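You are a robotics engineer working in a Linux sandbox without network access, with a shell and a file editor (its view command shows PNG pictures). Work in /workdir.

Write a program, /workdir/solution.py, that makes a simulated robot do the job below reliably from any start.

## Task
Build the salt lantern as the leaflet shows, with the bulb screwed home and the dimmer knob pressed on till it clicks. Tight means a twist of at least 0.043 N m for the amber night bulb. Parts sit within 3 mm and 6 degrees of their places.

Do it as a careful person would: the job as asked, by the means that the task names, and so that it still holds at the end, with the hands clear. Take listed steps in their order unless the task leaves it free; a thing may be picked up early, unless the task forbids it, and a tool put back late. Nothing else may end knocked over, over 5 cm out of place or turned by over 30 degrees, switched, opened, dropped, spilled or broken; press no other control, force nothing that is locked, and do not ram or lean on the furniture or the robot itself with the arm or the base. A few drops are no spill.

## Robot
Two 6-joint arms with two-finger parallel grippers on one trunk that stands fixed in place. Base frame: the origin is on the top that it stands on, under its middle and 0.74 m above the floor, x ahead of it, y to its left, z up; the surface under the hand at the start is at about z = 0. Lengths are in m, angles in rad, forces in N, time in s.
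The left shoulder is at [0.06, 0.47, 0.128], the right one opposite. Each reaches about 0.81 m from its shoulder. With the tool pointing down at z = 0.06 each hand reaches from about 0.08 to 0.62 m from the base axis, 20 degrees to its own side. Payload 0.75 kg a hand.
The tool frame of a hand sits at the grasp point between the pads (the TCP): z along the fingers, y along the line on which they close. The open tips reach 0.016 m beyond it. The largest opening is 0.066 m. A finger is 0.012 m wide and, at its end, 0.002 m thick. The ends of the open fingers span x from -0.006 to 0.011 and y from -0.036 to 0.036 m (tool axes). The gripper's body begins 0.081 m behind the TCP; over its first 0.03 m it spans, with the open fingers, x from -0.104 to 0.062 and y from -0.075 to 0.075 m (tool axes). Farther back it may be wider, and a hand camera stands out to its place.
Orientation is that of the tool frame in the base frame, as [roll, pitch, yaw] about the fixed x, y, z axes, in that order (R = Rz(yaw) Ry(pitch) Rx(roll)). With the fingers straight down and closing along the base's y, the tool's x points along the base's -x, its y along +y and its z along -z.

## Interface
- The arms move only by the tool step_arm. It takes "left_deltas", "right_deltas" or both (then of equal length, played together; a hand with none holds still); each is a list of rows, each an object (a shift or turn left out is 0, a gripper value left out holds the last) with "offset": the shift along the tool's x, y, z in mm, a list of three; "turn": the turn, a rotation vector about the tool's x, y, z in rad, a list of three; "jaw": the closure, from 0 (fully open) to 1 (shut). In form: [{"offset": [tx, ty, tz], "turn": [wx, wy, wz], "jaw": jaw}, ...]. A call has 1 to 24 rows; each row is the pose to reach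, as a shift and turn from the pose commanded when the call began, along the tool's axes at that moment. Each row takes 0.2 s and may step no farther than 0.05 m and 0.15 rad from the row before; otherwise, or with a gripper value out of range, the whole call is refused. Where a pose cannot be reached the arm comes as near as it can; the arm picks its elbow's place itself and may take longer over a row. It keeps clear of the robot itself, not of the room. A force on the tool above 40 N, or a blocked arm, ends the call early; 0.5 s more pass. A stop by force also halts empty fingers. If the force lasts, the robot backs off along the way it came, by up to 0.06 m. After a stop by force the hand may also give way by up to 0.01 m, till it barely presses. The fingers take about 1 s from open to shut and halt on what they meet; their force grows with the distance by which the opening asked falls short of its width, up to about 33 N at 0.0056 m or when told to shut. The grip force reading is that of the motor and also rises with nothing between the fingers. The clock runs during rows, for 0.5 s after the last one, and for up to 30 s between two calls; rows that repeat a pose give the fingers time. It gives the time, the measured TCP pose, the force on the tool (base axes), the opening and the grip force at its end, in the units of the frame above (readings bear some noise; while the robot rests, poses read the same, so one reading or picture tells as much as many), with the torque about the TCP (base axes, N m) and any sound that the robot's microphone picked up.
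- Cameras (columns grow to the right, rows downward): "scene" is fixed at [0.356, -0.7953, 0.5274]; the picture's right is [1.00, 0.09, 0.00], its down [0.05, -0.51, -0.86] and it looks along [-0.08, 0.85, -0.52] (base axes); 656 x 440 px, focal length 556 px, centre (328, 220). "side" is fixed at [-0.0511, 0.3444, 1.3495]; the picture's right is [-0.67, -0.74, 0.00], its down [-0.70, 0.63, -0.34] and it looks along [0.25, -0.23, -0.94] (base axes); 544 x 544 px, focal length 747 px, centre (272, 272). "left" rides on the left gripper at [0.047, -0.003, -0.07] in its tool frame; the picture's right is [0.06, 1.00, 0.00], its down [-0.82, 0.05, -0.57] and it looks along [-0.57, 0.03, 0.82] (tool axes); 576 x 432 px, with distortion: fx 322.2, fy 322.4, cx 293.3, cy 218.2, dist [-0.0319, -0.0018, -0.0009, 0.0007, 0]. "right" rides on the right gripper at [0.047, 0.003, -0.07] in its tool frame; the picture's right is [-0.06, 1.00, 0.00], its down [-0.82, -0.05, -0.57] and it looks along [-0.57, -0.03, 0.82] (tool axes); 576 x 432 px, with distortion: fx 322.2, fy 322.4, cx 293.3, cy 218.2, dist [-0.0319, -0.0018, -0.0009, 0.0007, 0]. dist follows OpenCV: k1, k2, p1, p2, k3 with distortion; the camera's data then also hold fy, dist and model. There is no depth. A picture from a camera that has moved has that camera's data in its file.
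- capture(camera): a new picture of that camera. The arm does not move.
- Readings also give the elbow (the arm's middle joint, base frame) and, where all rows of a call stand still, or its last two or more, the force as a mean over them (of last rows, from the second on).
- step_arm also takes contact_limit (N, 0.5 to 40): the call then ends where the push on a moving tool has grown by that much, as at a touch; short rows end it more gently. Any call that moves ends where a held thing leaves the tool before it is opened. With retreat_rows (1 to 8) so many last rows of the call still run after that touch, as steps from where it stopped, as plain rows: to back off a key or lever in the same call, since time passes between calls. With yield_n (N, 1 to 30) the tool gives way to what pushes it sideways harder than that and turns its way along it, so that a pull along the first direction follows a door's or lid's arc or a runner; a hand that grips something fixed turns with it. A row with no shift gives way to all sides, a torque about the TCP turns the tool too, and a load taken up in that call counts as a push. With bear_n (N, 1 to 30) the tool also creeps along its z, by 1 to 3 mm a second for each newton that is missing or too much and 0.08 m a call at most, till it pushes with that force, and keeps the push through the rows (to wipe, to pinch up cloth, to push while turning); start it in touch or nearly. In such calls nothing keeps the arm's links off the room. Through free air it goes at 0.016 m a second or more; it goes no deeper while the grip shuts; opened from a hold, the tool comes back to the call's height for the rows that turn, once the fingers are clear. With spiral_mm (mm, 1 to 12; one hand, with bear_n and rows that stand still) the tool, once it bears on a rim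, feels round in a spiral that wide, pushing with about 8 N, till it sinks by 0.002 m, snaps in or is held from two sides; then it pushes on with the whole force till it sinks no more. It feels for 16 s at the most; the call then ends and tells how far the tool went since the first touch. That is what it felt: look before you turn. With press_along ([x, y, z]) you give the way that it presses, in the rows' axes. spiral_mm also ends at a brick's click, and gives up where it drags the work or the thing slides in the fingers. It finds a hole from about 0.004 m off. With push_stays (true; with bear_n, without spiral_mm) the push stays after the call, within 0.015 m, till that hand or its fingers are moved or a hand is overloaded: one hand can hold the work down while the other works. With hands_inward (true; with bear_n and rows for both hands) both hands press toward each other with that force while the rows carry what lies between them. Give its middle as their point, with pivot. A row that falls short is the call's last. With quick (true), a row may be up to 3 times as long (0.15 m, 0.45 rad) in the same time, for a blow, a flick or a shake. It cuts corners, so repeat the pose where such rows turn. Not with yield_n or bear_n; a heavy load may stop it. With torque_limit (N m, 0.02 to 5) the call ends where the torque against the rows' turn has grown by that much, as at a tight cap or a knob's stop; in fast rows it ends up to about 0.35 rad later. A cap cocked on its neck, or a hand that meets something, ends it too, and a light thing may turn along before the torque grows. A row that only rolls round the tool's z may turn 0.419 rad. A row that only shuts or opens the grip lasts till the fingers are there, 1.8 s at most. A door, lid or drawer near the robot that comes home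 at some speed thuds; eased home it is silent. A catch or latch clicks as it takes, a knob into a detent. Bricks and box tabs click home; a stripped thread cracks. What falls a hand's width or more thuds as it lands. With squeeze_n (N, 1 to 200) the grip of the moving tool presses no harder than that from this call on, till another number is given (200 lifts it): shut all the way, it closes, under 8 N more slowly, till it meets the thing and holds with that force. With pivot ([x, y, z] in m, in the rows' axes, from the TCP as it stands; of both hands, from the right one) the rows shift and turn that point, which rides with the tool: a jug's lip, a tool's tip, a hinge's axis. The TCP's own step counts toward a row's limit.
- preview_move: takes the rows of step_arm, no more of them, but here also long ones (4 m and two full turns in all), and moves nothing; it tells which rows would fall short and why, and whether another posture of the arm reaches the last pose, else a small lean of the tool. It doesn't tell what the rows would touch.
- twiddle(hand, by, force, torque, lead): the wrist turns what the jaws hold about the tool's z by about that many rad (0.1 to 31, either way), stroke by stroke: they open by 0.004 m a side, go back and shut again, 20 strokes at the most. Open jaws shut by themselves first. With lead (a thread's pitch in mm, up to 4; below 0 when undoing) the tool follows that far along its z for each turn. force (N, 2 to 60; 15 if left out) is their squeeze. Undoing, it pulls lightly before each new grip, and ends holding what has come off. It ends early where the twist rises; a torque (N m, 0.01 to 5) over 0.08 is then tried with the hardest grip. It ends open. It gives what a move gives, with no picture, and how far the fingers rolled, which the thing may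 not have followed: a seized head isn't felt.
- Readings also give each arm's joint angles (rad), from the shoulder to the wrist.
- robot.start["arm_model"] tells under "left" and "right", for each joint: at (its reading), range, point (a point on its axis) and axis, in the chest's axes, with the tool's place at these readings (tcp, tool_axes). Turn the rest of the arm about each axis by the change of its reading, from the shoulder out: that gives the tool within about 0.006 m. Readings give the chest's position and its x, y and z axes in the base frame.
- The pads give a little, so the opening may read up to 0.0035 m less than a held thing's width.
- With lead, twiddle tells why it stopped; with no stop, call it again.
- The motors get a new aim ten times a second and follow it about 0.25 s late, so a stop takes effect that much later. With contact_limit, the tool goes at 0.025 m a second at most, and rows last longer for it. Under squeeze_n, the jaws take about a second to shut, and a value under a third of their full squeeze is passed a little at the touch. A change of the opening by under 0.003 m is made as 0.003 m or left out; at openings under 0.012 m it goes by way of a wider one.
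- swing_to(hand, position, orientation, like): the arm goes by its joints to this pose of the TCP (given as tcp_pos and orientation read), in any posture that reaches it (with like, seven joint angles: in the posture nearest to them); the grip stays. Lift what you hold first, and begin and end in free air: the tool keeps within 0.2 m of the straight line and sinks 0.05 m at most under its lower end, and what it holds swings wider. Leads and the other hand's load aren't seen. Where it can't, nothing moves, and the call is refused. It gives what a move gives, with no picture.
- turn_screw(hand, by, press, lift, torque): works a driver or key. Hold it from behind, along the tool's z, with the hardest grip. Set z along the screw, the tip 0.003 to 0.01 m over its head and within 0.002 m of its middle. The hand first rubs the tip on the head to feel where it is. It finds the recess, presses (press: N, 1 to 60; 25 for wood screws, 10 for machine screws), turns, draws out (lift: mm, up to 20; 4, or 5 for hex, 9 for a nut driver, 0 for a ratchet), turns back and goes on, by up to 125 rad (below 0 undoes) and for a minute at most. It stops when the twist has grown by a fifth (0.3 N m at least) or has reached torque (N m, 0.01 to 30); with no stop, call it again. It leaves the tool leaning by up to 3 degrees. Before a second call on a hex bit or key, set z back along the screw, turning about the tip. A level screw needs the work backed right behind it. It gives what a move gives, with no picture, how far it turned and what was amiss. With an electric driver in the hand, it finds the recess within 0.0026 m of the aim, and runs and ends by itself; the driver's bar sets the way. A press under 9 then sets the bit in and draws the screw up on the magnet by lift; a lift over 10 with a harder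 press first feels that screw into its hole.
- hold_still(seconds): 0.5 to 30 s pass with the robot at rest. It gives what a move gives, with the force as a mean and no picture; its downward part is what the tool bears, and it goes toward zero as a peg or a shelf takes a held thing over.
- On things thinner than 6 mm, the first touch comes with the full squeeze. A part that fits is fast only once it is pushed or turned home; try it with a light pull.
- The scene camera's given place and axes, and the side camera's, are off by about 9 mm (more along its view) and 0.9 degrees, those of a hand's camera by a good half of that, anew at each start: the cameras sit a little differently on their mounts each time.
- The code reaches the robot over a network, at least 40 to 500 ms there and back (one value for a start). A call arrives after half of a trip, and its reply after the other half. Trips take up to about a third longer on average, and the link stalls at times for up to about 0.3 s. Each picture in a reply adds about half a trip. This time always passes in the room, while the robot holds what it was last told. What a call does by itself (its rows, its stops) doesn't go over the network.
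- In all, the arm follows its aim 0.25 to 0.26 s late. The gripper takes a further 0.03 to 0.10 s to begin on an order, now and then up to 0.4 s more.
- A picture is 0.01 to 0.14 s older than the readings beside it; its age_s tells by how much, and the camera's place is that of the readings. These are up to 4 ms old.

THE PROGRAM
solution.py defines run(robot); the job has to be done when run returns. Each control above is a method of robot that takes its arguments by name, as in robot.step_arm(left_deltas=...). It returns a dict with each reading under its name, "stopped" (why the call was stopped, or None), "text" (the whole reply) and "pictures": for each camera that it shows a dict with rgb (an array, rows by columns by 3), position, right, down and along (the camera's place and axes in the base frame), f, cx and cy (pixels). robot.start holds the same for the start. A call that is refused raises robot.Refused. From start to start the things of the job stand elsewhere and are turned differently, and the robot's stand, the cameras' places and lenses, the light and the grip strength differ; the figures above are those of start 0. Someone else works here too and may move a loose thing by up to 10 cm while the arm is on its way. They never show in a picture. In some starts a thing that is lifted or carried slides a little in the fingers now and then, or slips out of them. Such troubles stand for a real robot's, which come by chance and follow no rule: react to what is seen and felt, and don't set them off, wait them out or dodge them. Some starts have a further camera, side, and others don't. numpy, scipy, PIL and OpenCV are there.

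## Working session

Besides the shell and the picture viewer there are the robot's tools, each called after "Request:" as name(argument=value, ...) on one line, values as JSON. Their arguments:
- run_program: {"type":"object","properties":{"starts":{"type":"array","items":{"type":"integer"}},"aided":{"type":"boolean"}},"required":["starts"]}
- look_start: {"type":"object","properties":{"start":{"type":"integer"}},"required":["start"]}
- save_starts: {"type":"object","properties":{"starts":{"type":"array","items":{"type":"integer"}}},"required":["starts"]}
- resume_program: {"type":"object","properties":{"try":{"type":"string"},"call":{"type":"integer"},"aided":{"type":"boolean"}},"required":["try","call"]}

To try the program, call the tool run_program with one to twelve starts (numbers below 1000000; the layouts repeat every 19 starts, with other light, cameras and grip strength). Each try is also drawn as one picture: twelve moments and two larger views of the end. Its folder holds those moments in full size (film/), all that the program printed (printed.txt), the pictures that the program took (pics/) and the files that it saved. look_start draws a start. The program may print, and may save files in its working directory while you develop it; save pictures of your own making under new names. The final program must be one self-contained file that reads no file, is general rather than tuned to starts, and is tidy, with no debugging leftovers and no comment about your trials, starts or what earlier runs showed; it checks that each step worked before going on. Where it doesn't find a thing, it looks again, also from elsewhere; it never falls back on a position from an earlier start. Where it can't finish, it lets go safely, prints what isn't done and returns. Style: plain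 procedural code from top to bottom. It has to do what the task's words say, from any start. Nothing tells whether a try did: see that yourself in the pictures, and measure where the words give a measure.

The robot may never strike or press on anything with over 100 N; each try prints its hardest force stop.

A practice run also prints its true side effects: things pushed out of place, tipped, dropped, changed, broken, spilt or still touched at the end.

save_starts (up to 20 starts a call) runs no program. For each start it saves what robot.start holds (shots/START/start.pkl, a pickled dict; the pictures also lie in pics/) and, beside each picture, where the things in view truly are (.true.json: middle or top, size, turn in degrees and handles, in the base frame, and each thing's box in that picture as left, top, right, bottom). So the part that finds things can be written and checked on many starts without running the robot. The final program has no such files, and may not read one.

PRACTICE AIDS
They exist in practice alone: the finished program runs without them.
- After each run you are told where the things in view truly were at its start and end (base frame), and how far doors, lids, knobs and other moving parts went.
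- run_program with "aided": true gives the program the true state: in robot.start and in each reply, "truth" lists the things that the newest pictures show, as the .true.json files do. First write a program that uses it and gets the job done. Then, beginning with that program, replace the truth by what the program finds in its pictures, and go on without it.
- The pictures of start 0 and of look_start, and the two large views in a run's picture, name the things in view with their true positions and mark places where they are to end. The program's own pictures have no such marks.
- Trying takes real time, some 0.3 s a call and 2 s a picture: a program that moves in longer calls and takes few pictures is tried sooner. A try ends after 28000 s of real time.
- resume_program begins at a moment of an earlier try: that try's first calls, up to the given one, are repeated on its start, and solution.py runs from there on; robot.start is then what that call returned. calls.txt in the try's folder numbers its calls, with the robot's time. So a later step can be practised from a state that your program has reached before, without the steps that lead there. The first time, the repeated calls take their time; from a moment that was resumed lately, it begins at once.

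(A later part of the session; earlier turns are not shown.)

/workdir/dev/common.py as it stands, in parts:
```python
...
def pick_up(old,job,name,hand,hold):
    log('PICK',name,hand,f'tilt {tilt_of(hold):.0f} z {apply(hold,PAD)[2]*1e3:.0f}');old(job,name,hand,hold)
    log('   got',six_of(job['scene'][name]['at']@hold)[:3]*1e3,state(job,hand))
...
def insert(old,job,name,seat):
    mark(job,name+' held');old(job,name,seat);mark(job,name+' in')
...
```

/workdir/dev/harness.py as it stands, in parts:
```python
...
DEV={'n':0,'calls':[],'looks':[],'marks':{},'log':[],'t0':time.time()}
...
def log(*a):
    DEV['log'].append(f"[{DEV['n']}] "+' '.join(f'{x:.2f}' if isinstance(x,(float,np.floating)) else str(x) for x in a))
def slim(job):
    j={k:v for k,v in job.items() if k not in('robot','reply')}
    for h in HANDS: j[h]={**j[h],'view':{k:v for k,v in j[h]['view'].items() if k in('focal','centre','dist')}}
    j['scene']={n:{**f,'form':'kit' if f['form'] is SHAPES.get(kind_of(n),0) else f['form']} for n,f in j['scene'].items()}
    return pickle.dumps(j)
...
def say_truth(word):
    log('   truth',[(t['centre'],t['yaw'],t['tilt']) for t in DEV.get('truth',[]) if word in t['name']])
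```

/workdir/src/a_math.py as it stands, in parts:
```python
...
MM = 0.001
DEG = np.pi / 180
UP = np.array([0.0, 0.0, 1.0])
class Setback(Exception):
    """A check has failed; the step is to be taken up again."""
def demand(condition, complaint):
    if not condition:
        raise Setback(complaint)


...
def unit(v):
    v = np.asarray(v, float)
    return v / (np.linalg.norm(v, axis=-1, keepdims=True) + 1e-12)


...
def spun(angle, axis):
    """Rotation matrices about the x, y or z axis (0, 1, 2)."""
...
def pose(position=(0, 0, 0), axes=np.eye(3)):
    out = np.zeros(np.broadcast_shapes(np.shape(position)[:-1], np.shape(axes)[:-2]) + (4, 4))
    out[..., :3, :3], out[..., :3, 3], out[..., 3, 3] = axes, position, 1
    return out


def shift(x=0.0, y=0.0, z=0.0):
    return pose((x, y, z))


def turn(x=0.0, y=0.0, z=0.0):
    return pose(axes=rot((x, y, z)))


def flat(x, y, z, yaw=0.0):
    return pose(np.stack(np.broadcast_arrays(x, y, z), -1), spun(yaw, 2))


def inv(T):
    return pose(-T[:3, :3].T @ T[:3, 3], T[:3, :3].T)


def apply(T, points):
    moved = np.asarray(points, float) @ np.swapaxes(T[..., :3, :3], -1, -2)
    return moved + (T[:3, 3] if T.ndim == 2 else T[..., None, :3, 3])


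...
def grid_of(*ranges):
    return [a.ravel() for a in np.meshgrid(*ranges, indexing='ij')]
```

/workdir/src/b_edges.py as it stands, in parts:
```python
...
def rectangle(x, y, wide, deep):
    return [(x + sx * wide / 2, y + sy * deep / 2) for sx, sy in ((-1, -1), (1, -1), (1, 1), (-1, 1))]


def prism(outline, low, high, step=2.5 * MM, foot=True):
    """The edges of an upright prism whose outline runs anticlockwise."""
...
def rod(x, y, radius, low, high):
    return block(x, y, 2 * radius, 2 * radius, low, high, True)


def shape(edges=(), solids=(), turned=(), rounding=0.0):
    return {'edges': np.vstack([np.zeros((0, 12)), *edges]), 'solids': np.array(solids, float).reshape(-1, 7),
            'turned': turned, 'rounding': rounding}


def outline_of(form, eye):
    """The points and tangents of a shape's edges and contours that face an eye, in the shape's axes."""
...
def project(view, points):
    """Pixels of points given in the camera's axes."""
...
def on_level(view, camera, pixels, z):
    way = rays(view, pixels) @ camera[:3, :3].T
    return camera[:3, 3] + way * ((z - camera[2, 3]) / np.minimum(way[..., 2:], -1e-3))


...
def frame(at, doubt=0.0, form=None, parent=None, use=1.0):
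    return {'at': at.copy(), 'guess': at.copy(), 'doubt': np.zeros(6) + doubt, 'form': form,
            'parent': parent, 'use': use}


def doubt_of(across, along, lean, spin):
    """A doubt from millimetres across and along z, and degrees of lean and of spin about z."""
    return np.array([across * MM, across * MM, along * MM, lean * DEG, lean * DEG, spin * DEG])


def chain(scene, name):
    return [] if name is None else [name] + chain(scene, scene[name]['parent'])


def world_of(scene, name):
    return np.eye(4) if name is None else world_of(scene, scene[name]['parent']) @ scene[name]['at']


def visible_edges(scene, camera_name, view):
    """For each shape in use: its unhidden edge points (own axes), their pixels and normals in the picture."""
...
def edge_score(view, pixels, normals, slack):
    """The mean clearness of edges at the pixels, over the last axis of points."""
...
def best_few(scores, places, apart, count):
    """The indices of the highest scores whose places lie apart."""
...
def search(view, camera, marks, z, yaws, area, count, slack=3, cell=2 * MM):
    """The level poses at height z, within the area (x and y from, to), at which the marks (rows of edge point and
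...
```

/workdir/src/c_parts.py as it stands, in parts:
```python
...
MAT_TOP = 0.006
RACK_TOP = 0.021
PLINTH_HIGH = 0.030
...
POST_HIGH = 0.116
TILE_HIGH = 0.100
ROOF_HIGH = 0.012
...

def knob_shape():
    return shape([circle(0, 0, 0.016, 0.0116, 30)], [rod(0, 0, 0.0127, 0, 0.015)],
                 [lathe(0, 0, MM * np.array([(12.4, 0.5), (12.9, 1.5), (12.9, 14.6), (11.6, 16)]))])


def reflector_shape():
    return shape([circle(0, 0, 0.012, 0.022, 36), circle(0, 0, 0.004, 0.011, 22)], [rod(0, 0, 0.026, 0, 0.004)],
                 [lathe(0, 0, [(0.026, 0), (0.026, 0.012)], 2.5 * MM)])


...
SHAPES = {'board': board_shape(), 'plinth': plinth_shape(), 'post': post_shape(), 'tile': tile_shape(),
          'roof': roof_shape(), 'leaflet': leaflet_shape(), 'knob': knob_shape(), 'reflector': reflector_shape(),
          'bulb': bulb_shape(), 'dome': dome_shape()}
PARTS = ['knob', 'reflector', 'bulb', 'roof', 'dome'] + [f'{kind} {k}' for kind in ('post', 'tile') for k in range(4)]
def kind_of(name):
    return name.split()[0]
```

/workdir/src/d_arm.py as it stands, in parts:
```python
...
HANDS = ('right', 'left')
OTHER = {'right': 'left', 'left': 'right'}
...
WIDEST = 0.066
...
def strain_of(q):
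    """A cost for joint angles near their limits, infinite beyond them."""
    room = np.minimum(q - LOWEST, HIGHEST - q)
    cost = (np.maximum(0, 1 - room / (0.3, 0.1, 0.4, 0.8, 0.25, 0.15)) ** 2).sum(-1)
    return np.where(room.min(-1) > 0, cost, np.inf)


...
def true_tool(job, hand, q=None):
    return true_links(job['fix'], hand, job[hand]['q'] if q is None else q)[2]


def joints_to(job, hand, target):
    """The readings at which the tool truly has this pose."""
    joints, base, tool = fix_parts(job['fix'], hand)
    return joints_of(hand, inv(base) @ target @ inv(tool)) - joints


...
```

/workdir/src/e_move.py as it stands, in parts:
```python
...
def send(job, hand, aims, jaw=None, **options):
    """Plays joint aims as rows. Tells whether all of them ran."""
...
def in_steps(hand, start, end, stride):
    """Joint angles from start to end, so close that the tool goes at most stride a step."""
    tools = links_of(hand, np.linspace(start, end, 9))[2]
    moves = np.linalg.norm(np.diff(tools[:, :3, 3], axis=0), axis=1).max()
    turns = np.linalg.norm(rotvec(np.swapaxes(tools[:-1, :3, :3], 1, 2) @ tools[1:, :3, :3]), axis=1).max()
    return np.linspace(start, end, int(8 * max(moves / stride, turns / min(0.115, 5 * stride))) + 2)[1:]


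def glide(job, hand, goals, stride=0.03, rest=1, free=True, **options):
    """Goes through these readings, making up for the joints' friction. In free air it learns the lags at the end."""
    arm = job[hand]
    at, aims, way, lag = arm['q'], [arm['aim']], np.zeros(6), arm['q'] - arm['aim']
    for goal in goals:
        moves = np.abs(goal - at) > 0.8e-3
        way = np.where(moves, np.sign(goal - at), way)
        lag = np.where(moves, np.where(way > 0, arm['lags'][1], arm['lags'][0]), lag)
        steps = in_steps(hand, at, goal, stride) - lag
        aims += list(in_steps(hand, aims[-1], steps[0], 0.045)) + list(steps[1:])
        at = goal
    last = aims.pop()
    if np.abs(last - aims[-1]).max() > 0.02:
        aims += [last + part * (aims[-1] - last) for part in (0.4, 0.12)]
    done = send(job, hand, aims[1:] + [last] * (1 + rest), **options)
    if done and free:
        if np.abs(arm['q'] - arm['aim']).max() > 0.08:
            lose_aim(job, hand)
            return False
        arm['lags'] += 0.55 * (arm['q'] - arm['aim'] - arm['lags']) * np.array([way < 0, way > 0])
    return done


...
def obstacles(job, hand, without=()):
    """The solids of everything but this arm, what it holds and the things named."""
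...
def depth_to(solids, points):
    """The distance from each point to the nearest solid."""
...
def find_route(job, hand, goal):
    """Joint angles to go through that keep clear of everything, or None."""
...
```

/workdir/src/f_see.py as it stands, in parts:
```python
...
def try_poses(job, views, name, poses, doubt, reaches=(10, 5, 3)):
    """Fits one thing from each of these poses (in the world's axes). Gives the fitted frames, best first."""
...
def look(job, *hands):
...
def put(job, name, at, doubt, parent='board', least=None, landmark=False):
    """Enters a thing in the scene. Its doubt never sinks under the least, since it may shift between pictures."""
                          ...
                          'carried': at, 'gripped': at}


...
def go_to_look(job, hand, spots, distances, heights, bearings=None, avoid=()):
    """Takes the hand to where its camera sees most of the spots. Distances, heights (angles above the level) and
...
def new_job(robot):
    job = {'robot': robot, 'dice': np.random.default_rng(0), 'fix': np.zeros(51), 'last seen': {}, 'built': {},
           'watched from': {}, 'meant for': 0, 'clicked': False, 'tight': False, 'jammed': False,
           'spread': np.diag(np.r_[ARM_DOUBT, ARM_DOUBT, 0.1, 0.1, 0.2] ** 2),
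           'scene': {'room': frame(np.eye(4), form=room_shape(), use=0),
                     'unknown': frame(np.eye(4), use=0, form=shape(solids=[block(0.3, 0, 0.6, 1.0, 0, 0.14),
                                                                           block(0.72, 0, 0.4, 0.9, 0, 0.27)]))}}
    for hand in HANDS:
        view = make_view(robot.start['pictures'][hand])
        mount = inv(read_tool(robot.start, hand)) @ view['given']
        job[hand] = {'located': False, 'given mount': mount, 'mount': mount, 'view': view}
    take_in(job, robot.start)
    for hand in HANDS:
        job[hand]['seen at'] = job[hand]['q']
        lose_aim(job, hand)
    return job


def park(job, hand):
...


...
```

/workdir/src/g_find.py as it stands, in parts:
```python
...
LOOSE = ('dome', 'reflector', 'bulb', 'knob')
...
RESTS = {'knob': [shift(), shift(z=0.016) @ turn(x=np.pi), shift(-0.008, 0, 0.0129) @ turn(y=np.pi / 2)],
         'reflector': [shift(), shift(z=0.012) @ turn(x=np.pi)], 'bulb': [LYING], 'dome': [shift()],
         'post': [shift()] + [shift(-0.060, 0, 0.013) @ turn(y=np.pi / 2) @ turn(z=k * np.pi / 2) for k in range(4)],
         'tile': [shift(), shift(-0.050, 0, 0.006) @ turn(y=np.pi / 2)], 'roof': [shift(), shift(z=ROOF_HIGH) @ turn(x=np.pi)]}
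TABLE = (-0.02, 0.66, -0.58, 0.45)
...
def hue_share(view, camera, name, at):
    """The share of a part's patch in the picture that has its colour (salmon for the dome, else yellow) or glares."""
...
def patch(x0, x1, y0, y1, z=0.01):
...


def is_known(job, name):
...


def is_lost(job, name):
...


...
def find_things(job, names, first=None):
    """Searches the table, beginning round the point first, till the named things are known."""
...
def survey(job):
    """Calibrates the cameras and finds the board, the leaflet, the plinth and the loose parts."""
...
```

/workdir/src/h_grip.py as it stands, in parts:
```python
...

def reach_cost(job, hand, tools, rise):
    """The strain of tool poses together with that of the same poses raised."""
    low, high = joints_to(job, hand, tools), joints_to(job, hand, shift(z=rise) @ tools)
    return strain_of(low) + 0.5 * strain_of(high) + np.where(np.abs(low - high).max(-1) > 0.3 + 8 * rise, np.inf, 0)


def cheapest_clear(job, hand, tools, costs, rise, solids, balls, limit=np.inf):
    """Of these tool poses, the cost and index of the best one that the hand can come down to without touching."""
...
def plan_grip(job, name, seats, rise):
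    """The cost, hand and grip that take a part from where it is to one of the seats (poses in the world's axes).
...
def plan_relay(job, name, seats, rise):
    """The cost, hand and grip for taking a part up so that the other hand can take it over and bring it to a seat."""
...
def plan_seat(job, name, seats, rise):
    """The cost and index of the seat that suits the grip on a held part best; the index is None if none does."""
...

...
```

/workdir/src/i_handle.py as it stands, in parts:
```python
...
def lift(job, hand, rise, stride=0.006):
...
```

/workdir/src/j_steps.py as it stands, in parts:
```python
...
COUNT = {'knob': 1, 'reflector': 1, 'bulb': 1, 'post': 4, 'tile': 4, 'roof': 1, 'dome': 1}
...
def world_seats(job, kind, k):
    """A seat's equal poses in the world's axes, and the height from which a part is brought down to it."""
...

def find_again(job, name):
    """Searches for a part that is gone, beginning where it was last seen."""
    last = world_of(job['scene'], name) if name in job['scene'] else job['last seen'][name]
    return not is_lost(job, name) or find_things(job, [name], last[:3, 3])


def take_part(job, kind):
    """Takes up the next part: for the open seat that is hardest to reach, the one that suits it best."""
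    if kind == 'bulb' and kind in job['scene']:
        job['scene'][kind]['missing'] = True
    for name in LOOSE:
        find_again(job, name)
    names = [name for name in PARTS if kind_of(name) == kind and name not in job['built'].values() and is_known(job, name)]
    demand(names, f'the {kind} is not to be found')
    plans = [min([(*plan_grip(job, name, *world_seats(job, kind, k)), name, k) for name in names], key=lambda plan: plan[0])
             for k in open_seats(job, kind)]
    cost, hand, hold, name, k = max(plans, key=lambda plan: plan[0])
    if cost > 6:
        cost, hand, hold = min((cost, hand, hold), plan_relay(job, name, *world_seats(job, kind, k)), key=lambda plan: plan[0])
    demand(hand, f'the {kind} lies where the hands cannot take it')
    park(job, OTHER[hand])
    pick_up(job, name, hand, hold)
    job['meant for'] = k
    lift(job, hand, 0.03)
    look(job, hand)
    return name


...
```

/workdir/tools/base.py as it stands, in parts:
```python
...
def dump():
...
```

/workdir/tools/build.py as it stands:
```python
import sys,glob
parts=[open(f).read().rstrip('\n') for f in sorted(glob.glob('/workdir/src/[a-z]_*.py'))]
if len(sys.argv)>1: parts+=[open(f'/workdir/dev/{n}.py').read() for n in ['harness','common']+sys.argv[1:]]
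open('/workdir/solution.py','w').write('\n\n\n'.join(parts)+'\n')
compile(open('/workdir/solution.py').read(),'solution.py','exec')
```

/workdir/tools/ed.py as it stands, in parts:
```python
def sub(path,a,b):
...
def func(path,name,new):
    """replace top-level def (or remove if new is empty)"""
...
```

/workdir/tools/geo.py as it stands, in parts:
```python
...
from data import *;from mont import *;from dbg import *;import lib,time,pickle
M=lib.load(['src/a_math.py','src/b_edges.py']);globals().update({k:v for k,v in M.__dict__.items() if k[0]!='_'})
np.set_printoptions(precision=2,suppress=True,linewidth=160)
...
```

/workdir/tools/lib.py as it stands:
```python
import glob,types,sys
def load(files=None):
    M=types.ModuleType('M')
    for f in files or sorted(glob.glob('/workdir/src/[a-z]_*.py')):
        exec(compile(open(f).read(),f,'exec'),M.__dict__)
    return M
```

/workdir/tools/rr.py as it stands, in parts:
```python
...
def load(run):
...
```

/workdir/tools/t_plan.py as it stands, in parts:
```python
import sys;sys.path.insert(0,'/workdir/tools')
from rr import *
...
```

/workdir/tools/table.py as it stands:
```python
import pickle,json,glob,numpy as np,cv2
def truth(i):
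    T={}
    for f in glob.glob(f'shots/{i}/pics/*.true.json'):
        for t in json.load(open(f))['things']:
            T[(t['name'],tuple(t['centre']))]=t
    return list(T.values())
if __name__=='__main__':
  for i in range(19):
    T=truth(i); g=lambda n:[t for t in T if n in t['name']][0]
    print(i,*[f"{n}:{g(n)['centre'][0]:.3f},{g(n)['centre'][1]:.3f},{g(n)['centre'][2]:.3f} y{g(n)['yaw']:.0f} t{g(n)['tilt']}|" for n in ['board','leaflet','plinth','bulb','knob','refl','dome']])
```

```bash
cd /workdir && python3 tools/t_plan.py > /tmp/before.txt; cat > /tmp/p4.py <<'E'
import sys;sys.path.insert(0,'/workdir/tools')
from ed import *
sub('src/d_arm.py',"cost = (np.maximum(0, 1 - room / (0.3, 0.1, 0.4, 0.8, 0.25, 0.15)) ** 2).sum(-1)","cost = np.maximum(0, 1 - room / (0.3, 0.1, 0.4, 0.8, 0.25, 0.15)) ** 2 @ (1, 1, 4, 1, 1, 1)")
func('src/h_grip.py','reach_cost','''
def reach_cost(job, hand, tools, rise):
    """The strain of tool poses together with that of the same poses raised, and drawn back."""
    low, high, back = (joints_to(job, hand, poses) for poses in (tools, shift(z=rise) @ tools, tools @ shift(z=-0.06)))
    return (strain_of(low) + 0.5 * strain_of(high) + 0.3 * np.minimum(strain_of(back), 12)
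            + np.where(np.abs(low - high).max(-1) > 0.3 + 8 * rise, np.inf, 0))
''')
E
python3 /tmp/p4.py; python3 tools/t_plan.py > /tmp/after.txt; sed -E 's/(kno|ref|bul|pos|til|roo|dom)://g' /tmp/before.txt | cut -c1-150; echo; sed -E 's/(kno|ref|bul|pos|til|roo|dom)://g' /tmp/after.txt | cut -c1-150
```

```text
 0 0.0r0 0.2r10 inf-0 1.0r30 0.3r10 0.1r-10 0.0r0 1.9l-30 0.9l-20 0.0l0 0.0l0 0.0l0 0.6r20 2.3s
 1 0.0r0 0.3r10 inf-0 1.0l30 0.3r10 0.1r10 0.0r0 0.5l-10 0.3l0 0.3l0 0.0l0 0.0l0 0.6r-20 2.4s
 2 0.2r-10 0.1r0 inf-0 0.4r20 0.0r0 0.0r0 0.0r0 3.9r40 0.4l-20 0.4l-10 0.0l0 0.0l0 0.2r10 2.6s
 3 0.0l0 0.8l20 inf-0 0.4r20 0.8l20 1.6l-30 0.1r-10 0.3l0 0.3l0 0.3l0 0.0l0 0.0l0 1.5r-30 2.9s
 4 0.2r-10 0.1r0 inf-0 0.1r10 0.0r0 0.0r0 0.0r0 1.7r-30 0.4l-10 0.3l0 0.0l0 0.0l0 0.8r10 2.3s
 5 0.2r-10 0.2r0 inf-0 0.2r10 0.0r0 0.0r0 0.0r0 2.1r-30 0.8l-10 0.4l-10 0.0l0 0.0l0 0.6r10 2.4s
 6 0.0r0 0.4r10 inf-0 1.0l-30 0.5r20 0.2r10 0.0r0 1.1l-20 0.5l-10 0.3l0 0.0l0 0.0l0 0.7r20 2.2s
 7 0.0l0 0.8l20 inf-0 0.1l10 0.4l20 0.4r-20 0.1r-10 0.3l0 0.0l0 0.3l0 0.0l0 0.0l0 1.4r-30 2.5s
 8 0.0r0 0.4r10 inf-0 0.1r-10 0.0r0 0.0r0 0.0r0 1.3r-20 inf-0 0.9l-20 0.4l-20 0.4l10 0.6r10 2.6s
 9 0.2r10 0.8r0 inf-0 0.1r-10 0.0r0 0.0r0 0.0r0 2.2r-30 0.5l-10 0.3l0 0.0l0 0.0l0 0.6r10 2.8s
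10 0.8r-20 0.1r0 inf-0 0.4r20 0.1r0 0.0r0 0.0r0 3.0r-30 0.8l-10 0.3l0 0.0l0 0.0l0 0.6r10 2.8s
11 0.0r0 0.2r0 inf-0 0.4r20 0.0r0 0.0r0 0.0r0 2.8r-30 0.9l-10 0.3l0 0.0l0 0.0l0 1.0r10 2.7s
12 3.7r-20 0.2r10 inf-0 1.0l-30 0.4r20 0.1r10 0.0r0 1.2l-20 0.2l10 0.3l0 0.0l0 0.0l0 0.6r-20 2.5s
13 1.4r-30 0.1l0 inf-0 0.1l10 0.4l20 0.4r10 0.0r0 0.4l0 0.0l0 0.3l0 0.0l0 0.0l0 0.7r-20 2.5s
14 0.0r0 0.4r10 inf-0 0.9l20 0.5r20 0.2r10 0.0r0 1.0l-20 0.4l-10 0.3l0 0.0l0 0.0l0 0.7r-20 2.1s
15 0.8r10 0.1r0 inf-0 0.4r20 0.0r0 0.0r0 0.0r0 3.2l-40 0.1l0 0.3l0 0.0l0 0.0l0 0.2r10 2.4s
16 0.4r10 0.6r10 inf-0 0.0r0 0.0r0 0.0r0 0.0r0 1.1r20 0.8l-20 0.4l-10 0.0l0 0.0l0 0.9r10 2.6s
17 0.0r0 0.7r0 inf-0 0.2r10 0.0r0 0.0r0 0.0r0 1.2r-20 2.5r-30 1.0l-20 0.4l-20 0.4l10 0.3r10 2.8s
18 1.4r-30 0.5l10 inf-0 0.1l10 0.4l20 0.3r10 0.0r0 0.3l0 0.0l0 0.3l0 0.0l0 0.0l0 1.3r-20 2.4s

 0 0.0r0 0.2r10 inf-0 1.1r30 0.4r20 0.1r10 0.0r0 2.9l-30 1.0l-20 0.0l0 0.0l0 0.0l0 0.6r20 2.0s
 1 0.0r0 0.3r10 inf-0 1.0l30 0.4r20 0.2r10 0.0r0 0.9l-10 0.3l0 0.3l0 0.0l0 0.0l0 0.6r-20 2.1s
 2 0.2r-10 0.1r0 inf-0 0.5r20 0.1r0 0.0r0 0.0r0 4.4r40 0.4l-20 0.4l-10 0.0l0 0.0l0 0.2r10 2.2s
 3 0.0l0 0.8l20 inf-0 0.4r20 0.8l20 2.1l30 0.2r-10 0.3l0 0.3l0 0.3l0 0.0l0 0.0l0 1.7r-30 2.6s
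 4 0.2r-10 0.3r0 inf-0 0.1r10 0.0r0 0.0r0 0.0r0 2.1r-30 0.5l-10 0.4l-10 0.0l0 0.0l0 1.6r30 2.4s
 5 0.2r-10 0.4r10 inf-0 0.4r20 0.0r0 0.0r0 0.0r0 2.9r-40 0.4l-20 0.4l-10 0.0l0 0.0l0 1.2r20 2.2s
 6 0.1r0 0.4r10 inf-0 1.0l-30 0.5r20 0.4r-20 0.0r0 1.5l20 0.8l-10 0.3l0 0.0l0 0.0l0 0.8r20 1.9s
 7 0.0l0 0.8l20 inf-0 0.1l10 0.5l20 0.4r-20 0.1r-10 0.3l0 0.0l0 0.3l0 0.0l0 0.0l0 1.4r-30 2.0s
 8 0.0r0 0.6r10 inf-0 0.1r-10 0.1r-10 0.0r0 0.0r0 2.4r-20 inf-0 1.0l-20 0.4l-20 1.0l20 1.2r20 1.9s
 9 0.2r10 1.4r20 inf-0 0.1r10 0.1r0 0.0r0 0.0r0 3.6r-40 0.3l10 0.3l0 0.0l0 0.0l0 1.2r20 2.2s
10 0.8r-20 0.3r0 inf-0 0.4r20 0.1r10 0.0r0 0.0r0 3.9l-40 0.4l-20 0.3l0 0.0l0 0.0l0 1.1r20 2.6s
11 0.0r0 0.3r10 inf-0 0.4r20 0.1r10 0.0r0 0.0r0 3.6r-30 0.9l-20 0.3l0 0.0l0 0.0l0 1.9r30 2.2s
12 4.0r-20 0.3r10 inf-0 1.0l-30 0.4r20 0.3r10 0.0r0 1.6l-30 0.3l10 0.3l0 0.0l0 0.0l0 0.7r-20 2.3s
13 1.4r-30 0.3l10 inf-0 0.1l10 0.4l20 0.4r-20 0.0r0 0.4l-10 0.0l0 0.3l0 0.0l0 0.0l0 1.0r20 2.2s
14 0.1r0 0.6r10 inf-0 1.0l-30 0.5r20 0.4r-20 0.0r0 1.4l20 0.5l-10 0.3l0 0.0l0 0.0l0 0.8r-20 2.0s
15 1.6r30 0.1r0 inf-0 0.4r20 0.1r10 0.0r0 0.0r0 4.5l-40 0.1l-10 0.3l0 0.0l0 0.0l0 0.2r10 2.4s
16 1.2r10 1.2r20 inf-0 0.1r-10 0.0r0 0.0r0 0.0r0 1.5r-20 1.6l-30 0.4l-10 0.1l0 0.2l10 1.8r30 2.7s
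17 0.0r0 1.4r0 inf-0 0.4r20 0.0r0 0.0r0 0.0r0 2.3r-20 2.7r-30 1.2l20 0.5l-20 1.0l20 0.7r20 2.7s
18 1.4r-30 0.8r20 inf-0 0.1l10 0.5l20 0.4r-20 0.1r10 0.3l0 0.0l0 0.3l0 0.0l0 0.0l0 1.4r-30 2.6s
```

```bash
cd /workdir && cat > /tmp/p5.py <<'E'
import sys;sys.path.insert(0,'/workdir/tools')
from ed import *
sub('src/e_move.py',"""        steps = in_steps(hand, at, goal, stride) - lag
""","""        bend = np.clip((min(at[2], goal[2]) - 0.3) / 0.6, 0.35, 1)
        steps = in_steps(hand, at, goal, min(stride, 0.03 * bend)) - lag
""")
sub('src/e_move.py',"""    last = aims.pop()
""","""    last = aims.pop()
    if len(aims) > 1 and np.abs(aims[1] - aims[0]).max() > 0.02:
        aims[1:1] = [aims[0] + part * (aims[1] - aims[0]) for part in (0.15, 0.5)]
""")
E
python3 /tmp/p5.py; cat > /tmp/q8.py <<'E'
import sys;sys.path.insert(0,'/workdir/tools')
from rr import *
for d in sorted(glob.glob('runs/0*')):
    try: D=pickle.load(open(d+'/log.pkl','rb'))
    except Exception as e: continue
    prev={}
    for c in D['calls']:
        r=c[3]
        if c[1]=='capture' or 'left_finger_gap' not in r: continue
        for h in HANDS:
            g=r[h+'_finger_gap'];rows=c[2].get(h+'_deltas',[])
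            if h in prev and prev[h][0]-g>.006 and not any('jaw' in x for x in rows) and prev[h][2]>10:
                print(d,c[0],h,len(rows),prev[h][0],g,prev[h][1],r[h+'_tcp_pos'],r['stopped'],[l for l in r['text'].split('\n') if 'heard' in l],np.round([x['offset'] for x in rows][::3]).tolist())
            prev[h]=(g,r[h+'_tcp_pos'],r[h+'_gripper_force'])
E
python3 /tmp/q8.py | cut -c1-600; grep -h -A0 "slip \[" runs/020*/log.txt | python3 -c "
import sys,re
import numpy as np
s=np.array([[float(x) for x in re.search(r'slip \[(.*?)\]',l).group(1).split()] for l in sys.stdin])
print(len(s),np.percentile(np.abs(s[:,[0,2,4]]),(50,90,97,100),axis=0))"
```

```text
Traceback (most recent call last):
  File "/tmp/q8.py", line 7, in <module>
    for c in D['calls']:
             ~^^^^^^^^^
TypeError: list indices must be integers or slices, not str
Traceback (most recent call last):
  File "<string>", line 4, in <module>
    s=np.array([[float(x) for x in re.search(r'slip \[(.*?)\]',l).group(1).split()] for l in sys.stdin])
                                   ^^^^^^^^^^^^^^^^^^^^^^^^^^^^^^^^^^^^
AttributeError: 'NoneType' object has no attribute 'group'
```

```bash
cd /workdir && sed -i "s/    prev={}/    prev={}\n    if not isinstance(D,dict): continue/" /tmp/q8.py && python3 /tmp/q8.py | cut -c1-600; for r in 6 7 8 9; do grep -h "PICK\|slip \[.*\]" runs/020_start$r/log.txt | python3 -c "
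import sys,re
import numpy as np
out='';m=np.zeros(3);name=None
for l in list(sys.stdin)+['[0] PICK x']:
    if 'PICK' in l:
        if name and (m>(2.5,3.5,3)).any(): out+=f' {name}{m.tolist()}'
        name=l.split()[2]+l.split()[0];m=np.zeros(3)
    else: m=np.maximum(m,np.abs([float(x) for x in re.search(r'slip \[(.*?)\]',l).group(1).split()])[[0,2,4]])
print(out)"; done
```

```text
runs/015_start0 187 right 24 0.025 0.0 [0.3651, -0.1864, 0.1397] [0.3521, -0.1883, 0.1718] stopped in row 5 (right hand): the held thing left the tool; the commanded pose is now the measured one [] [[9.0, 10.0, -6.0], [9.0, 14.0, -21.0], [-8.0, 17.0, -41.0], [-23.0, 21.0, -63.0], [-38.0, 26.0, -84.0], [-51.0, 33.0, -107.0], [-63.0, 42.0, -130.0], [-73.0, 52.0, -153.0]]
 post[201][3.3, 3.8, 2.6]
 knob[38][1.4, 1.8, 6.9] dome[459][3.0, 0.8, 11.8]
 bulb[141][1.2, 3.6, 1.8] tile[390][5.7, 7.1, 3.4] dome[534][0.3, 0.4, 4.6]
 tile[293][1.0, 1.2, 29.0] tile[335][2.6, 2.2, 1.9] dome[467][0.3, 0.6, 4.2]
```

```bash
cd /workdir && python3 -c "
import cv2;print(cv2.__version__,cv2.createLineSegmentDetector())" && cat > src/g_hunt.py <<'E'
# ---------------------------------------------------------------- finding a part that has fallen
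# A shot is a camera's pose with its view. A fallen part may lie in any attitude, so several shots are used at once.

BOXES = {'post': (0.013, 0.013, POST_HIGH / 2), 'tile': (0.006, 0.045, TILE_HIGH / 2), 'roof': (0.073, 0.073, ROOF_HIGH / 2)}


def still_life(job, shots):
    """A copy of the job without the arms and the lost parts, with the shots as cameras; and their views."""
    scene = {name: dict(f) for name, f in job['scene'].items()
             if kind_of(chain(job['scene'], name)[-1]) not in HANDS and not (name in PARTS and is_lost(job, name))}
    scene.update({f'shot {k}': frame(camera) for k, (camera, _) in enumerate(shots)})
    return {**job, 'scene': scene}, {f'shot {k}': view for k, (_, view) in enumerate(shots)}


def unexplained(scene, eye, view):
    """The view with the edges of the known things, and all of the leaflet, blotted out."""
    blind, back = view['blind'].copy(), inv(world_of(scene, eye))
    for name, (points, pixels, normals) in visible_edges(scene, eye, view).items():
        along = normals[:, ::-1] * (1, -1) * 0.0025 * view['focal'][0] / apply(back @ world_of(scene, name), points)[:, 2:]
        cv2.polylines(blind, np.int32(np.rint(np.stack([pixels - along, pixels + along], 1))), False, 1, 4)
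    sheet = apply(back @ world_of(scene, 'leaflet'), SHAPES['leaflet']['edges'][:, :3])
    if (sheet[:, 2] > 0.03).any():
        cv2.fillConvexPoly(blind, cv2.convexHull(np.int32(project(view, sheet[sheet[:, 2] > 0.03]))), 1)
    return {**{key: value for key, value in view.items() if isinstance(key, str)}, 'blind': blind}


def long_edges(view, count):
    """The ends, in pixels, of the longest straight edges that are not blotted out."""
    planes = cv2.split(np.uint8(np.clip(view['image'], 0, 255)))
    lines = [cv2.createLineSegmentDetector().detect(plane)[0] for plane in (planes[0], planes[2])]
    ends = np.vstack([np.zeros((1, 2, 2))] + [found.reshape(-1, 2, 2) for found in lines if found is not None])
    pixels = ends[:, :1] + np.linspace(0, 1, 12)[:, None] * (ends[:, 1:] - ends[:, :1])
    way = np.broadcast_to(ends[:, 1:] - ends[:, :1], pixels.shape)
    scores = np.linalg.norm(way[:, 0], axis=1) * edge_score(view, pixels, way[..., ::-1] * (1, -1), 3)
    return ends[best_few(scores, ends.mean(1), 4, count)]


def clearness(shot, points, tangents, slack):
    """How clear an edge each of these points (world's axes) lies on."""
    camera, view = shot
    pixels = project(view, apply(inv(camera), points))
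    way = project(view, apply(inv(camera), points + 0.1 * MM * tangents)) - pixels
    return edge_score(view, pixels[..., None, :], way[..., None, ::-1] * (1, -1), slack)


def edges_in_space(shots):
    """The two ends of straight edges that the shots agree on."""
    heights = np.column_stack(grid_of(*[np.arange(0.002, 0.16, 0.003)] * 2))[..., None]
    for shot in shots:
        for pixels in long_edges(shot[1], 10):
            ends = on_level(shot[1], shot[0], pixels, heights)
            way = ends[:, 1:] - ends[:, :1]
            points = ends[:, :1] + np.linspace(0, 1, 10)[:, None] * way
            scores = sum(clearness(other, points, unit(way), 3).mean(1) for other in shots if other is not shot)
            scores[np.linalg.norm(way[:, 0], axis=1) > 0.16] = -np.inf
            yield from ends[best_few(scores - heights.sum(1)[:, 0], heights[..., 0], 0.008, 2)]


def box_guesses(kind, shots):
    """Poses of a post, a tile or the roof that have one of its long edges on an edge of the shots, with their scores."""
    half = np.array(BOXES[kind])
    rows = prism(rectangle(0, 0, 2 * half[0], 2 * half[1]), 0, 2 * half[2], 10 * MM)
    tips = [pose(half * (1, 1, 2) - half[axis] * np.eye(3)[axis], np.roll(np.eye(3), 2 - axis, 1))
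            for axis in range(3) if half[axis] > 0.04]
    for ends in edges_in_space(shots):
        along, length = unit(ends[1] - ends[0]), np.linalg.norm(ends[1] - ends[0])
        across = unit(np.cross(along, (0.11, 0.23, 0.97)))
        play = np.clip(half.max() - length / 2, 0, 0.04) + 0.004
        step, roll, flip = grid_of(np.arange(-play, play, 0.003), np.arange(60) * 6 * DEG, (0, np.pi))
        lines = (pose(ends.mean(0), np.column_stack([across, np.cross(along, across), along]))
                 @ flat(0.0, 0.0, step, roll) @ pose(axes=spun(flip, 0)))
        poses = np.vstack([lines @ inv(tip) for tip in tips])
        poses = poses[apply(poses, rows[:, :3])[..., 2].min(1) > -0.004]
        points, axes = apply(poses, rows[:, :3]), np.swapaxes(poses[:, :3, :3], 1, 2)
        scores = np.zeros(len(poses))
        for shot in shots:
            sight = unit(shot[0][:3, 3] - points)
            facing = np.maximum((sight * (rows[:, 6:9] @ axes)).sum(2), (sight * (rows[:, 9:12] @ axes)).sum(2)) > 0.04
            scores += (facing * clearness(shot, points, rows[:, 3:6] @ axes, 3)).sum(1)
        yield from ((scores[i], poses[i]) for i in np.argsort(-scores)[:1])


def box_poses(still, views, kind):
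    """The likeliest poses of a post, a tile or the roof, in all the turns that leave its bulk the same."""
    scene, middle = still['scene'], shift(z=BOXES[kind][2])
    shots = [(world_of(scene, eye), unexplained(scene, eye, view)) for eye, view in views.items()]
    solids = obstacles(still, None)
    guesses = [guess for guess in box_guesses(kind, shots) if depth_to(solids, (guess[1] @ middle)[None, :3, 3])[0] > 0]
    if not guesses:
        return []
    scores, poses = (np.array(column) for column in zip(*guesses))
    turns = [middle @ turn(x=flip) @ turn(z=k * np.pi / 2) @ inv(middle)
             for flip in (0, np.pi)[:1 + (kind != 'tile')] for k in range(4 if kind == 'post' else 1)]
    places = np.c_[(poses @ middle)[:, :3, 3], 0.04 * np.abs(poses[:, :3, 0 if kind == 'tile' else 2])]
    return [poses[i] @ other for i in best_few(scores, places, 0.004, 5) for other in turns]


def round_poses(still, views, kind):
    """The likeliest poses of a round part, in each attitude that it can rest in."""
    poses = []
    for eye, view in views.items():
        camera = world_of(still['scene'], eye)
        for rest in RESTS[kind]:
            points, tangents = outline_of(SHAPES[kind], apply(inv(rest), 0.35 * UP))
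            marks = np.c_[apply(rest, points)[:, :2], np.full(len(points), apply(rest, points)[:, 2].mean()), tangents @ rest[:3, :3].T]
            yaws = [0.0] if abs(rest[2, 2]) > 0.99 else np.arange(0, 360, 10) * DEG
            for place in search(view, camera, marks[::2], 0.004, yaws, TABLE, 10, cell=1.5 * MM):
                for level in (0.004, RACK_TOP, MAT_TOP + PLINTH_HIGH):
                    at = pose((camera[:3, 3] - place[:3, 3]) * (level - 0.004) / camera[2, 3]) @ place @ rest
                    hues = [hue_share(other, world_of(still['scene'], name), kind, at) for name, other in views.items()]
                    poses.append((np.sum(hues) * (np.sort(hues)[-2] > 0.4), at))
    return [at for hue, at in sorted(poses, key=lambda pair: -pair[0])[:24] if hue]


def hunt(job, name, shots):
    """Enters a lost part if the shots show it."""
    kind = kind_of(name)
    still, views = still_life(job, shots)
    poses = (box_poses if kind in BOXES else round_poses)(still, views, kind)
    solids = obstacles(still, None)
    for f in try_poses(still, views, name, poses, doubt_of(4, 4, 6, 6 * (kind in BOXES)), (8, 4, 3)):
        core = apply(still['scene']['board']['at'] @ f['at'], SHAPES[kind]['solids'][:1, :3])
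        if f['support'] > 0.62 and f['count'] > 60 and depth_to(solids, core)[0] > 0:
            put(job, name, f['at'], doubt_of(1.5, 1.5, 1.5, 1.5 * (kind in BOXES)))
            job['scene'][name]['fallen'] = True
            return True
    return False


def find_fallen(job, name, last):
    """Looks for a lost part from three sides at a time: first round the point where it was last, then farther off."""
    for x, y in ((0, 0), (0, 0), (-0.12, 0), (0, 0.16), (0, -0.16), (0.1, 0)):
        spots = patch(-0.1, 0.1, -0.1, 0.1, 0.02) + (last[0] + x, last[1] + y, 0)
        hand = 'right' if spots[:, 1].mean() < 0.05 else 'left'
        park(job, OTHER[hand])
        shots = []
        for heights in ((80, 70, 60), (60, 50, 70), (55, 65, 45)):
            if go_to_look(job, hand, spots, (0.32, 0.28, 0.37), np.array(heights) * DEG, avoid=job['looked from']):
                view = look(job, hand)[hand + ' eye']
                shots.append((world_of(job['scene'], hand + ' eye'), view))
                job['looked from'] = job['looked from'][-3:] + [shots[-1][0][:3, 3]]
        if not is_lost(job, name) or (len(shots) > 1 and hunt(job, name, shots)):
            return True
    return False
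E
cat > /tmp/p6.py <<'E'
import sys;sys.path.insert(0,'/workdir/tools')
from ed import *
sub('src/f_see.py',"'watched from': {}, ","'watched from': {}, 'looked from': [], ")
sub('src/c_parts.py',"def knob_shape():\n    return shape([circle(0, 0, 0.016, 0.0116, 30)],","def knob_shape():\n    return shape([circle(0, 0, 0.016, 0.0116, 30), circle(0, 0, 0, 0.003, 8, -UP)],")
sub('src/c_parts.py',"circle(0, 0, 0.004, 0.011, 22)], [rod(0, 0, 0.026, 0, 0.004)],","circle(0, 0, 0.004, 0.011, 22), circle(0, 0, 0, 0.011, 22, -UP)],\n                 [rod(0, 0, 0.026, 0, 0.004)],")
func('src/b_edges.py','circle','''
def circle(x, y, z, radius, count, face=UP):
    """A round edge that is seen from one side."""
    angle = (np.arange(count) + 0.5) * 2 * np.pi / count
    out = np.c_[np.cos(angle), np.sin(angle), np.zeros(count)]
    return np.hstack([np.array([x, y, z]) + radius * out, np.cross(UP, out), np.tile(np.r_[face, face], (count, 1))])
''')
func('src/j_steps.py','find_again','''
def find_again(job, name):
    """Searches for a thing that is gone, beginning where it was last seen. It may have been moved, or have fallen."""
    if not is_lost(job, name):
        return True
    if name not in job['scene']:
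        return find_fallen(job, name, job['last seen'][name][:3, 3])
    last = world_of(job['scene'], name)[:3, 3]
    return (kind_of(name) not in BOXES and find_things(job, [name], last)) or (name != 'plinth' and find_fallen(job, name, last))
''')
sub('src/j_steps.py',"""    for name in LOOSE:
        find_again(job, name)
    names = [name for name in PARTS if kind_of(name) == kind and name not in job['built'].values() and is_known(job, name)]
    demand(names, f'the {kind} is not to be found')
""","""    names = [name for name in PARTS if kind_of(name) == kind and name not in job['built'].values()]
    names = [name for name in names if find_again(job, name)]
    demand(names, f'the {kind} is not to be found')
    names = [name for name in names if job['scene'][name].get('fallen')] or names
""")
E
python3 /tmp/p6.py; cat > dev/d1.py <<'E'
def drop(job,name,part):
    kind=kind_of(name);rng=np.random.default_rng(int(job['fix'][48]*1e6)+DEV['n'])
    k=int(rng.integers(COUNT[kind]));cost,hand,hold=plan_grip(job,name,*world_seats(job,kind,k))
    if not hand: cost,hand,hold=plan_relay(job,name,*world_seats(job,kind,k))
    demand(hand,'no grip');park(job,OTHER[hand]);pick_up(job,name,hand,hold);lift(job,hand,0.03)
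    seats,rise=world_seats(job,kind,k);c,i=plan_seat(job,name,seats,rise)
    goal=joints_to(job,hand,shift(z=rise+.01)@seats[i]@hold) if i is not None else joints_to(job,hand,shift(-.03,0,.12)@true_tool(job,hand))
    route=find_route(job,hand,goal);demand(route,'no route')
    steps=np.vstack([in_steps(hand,a,b,.03) for a,b in zip([job[hand]['q']]+route,route)]);n=max(1,min(len(steps),int(rng.integers(1,part))))
    lag=job[hand]['q']-job[hand]['aim'];job['last seen'][name]=world_of(job['scene'],name);del job['scene'][name]
    if n>1: send(job,hand,list(steps[:n-1]-lag))
    send(job,hand,[steps[n-1]-lag]*2,jaw=max(0,1-(job[hand]['gap']+.006)/WIDEST));job['last seen'][name]=true_tool(job,hand)
    log('DROP',name,true_tool(job,hand)[:3,3]*1e3);lift(job,hand,.03)
_hunt=hunt
def hunt(job,name,shots):
    t=time.process_time();DEV.setdefault('hunts',[]).append((DEV['n'],name,slim(job),[(c,{k:v for k,v in w.items() if k in('rgb','focal','centre','dist','blind')}) for c,w in shots],DEV.get('truth')))
    pickle.dump(DEV['hunts'],open('hunts.pkl','wb'));ok=_hunt(job,name,shots)
    log('HUNT',name,ok,f'{time.process_time()-t:.0f}s',apply(world_of(job['scene'],name),SHAPES[kind_of(name)]['solids'][0,:3])*1e3 if ok else '');say_truth(kind_of(name))
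    if not ok and DEV.get('once'): raise Setback('not found')
    return ok
def experiment(robot):
    job=new_job(robot);survey(job);DEV['once']=True
    r=int(job['fix'][48]*1e6)
    for name,part in(('knob',8),('reflector',8),('bulb',8),('dome',8),(f'post {r%4}',5),(f'tile {r%4}',5),(f'post {(r+2)%4}',12),(f'tile {(r+2)%4}',12),('roof',6)):
        try:
            if name=='bulb': job['scene'][name]['missing']=True
            demand(find_again(job,name),'lost');drop(job,name,part);find_again(job,name)
        except Setback as e: log('SETBACK',name,e)
E
python3 tools/build.py d1
```

```text
4.12.0 < cv2.LineSegmentDetector 0x7f2563f58c10>
```

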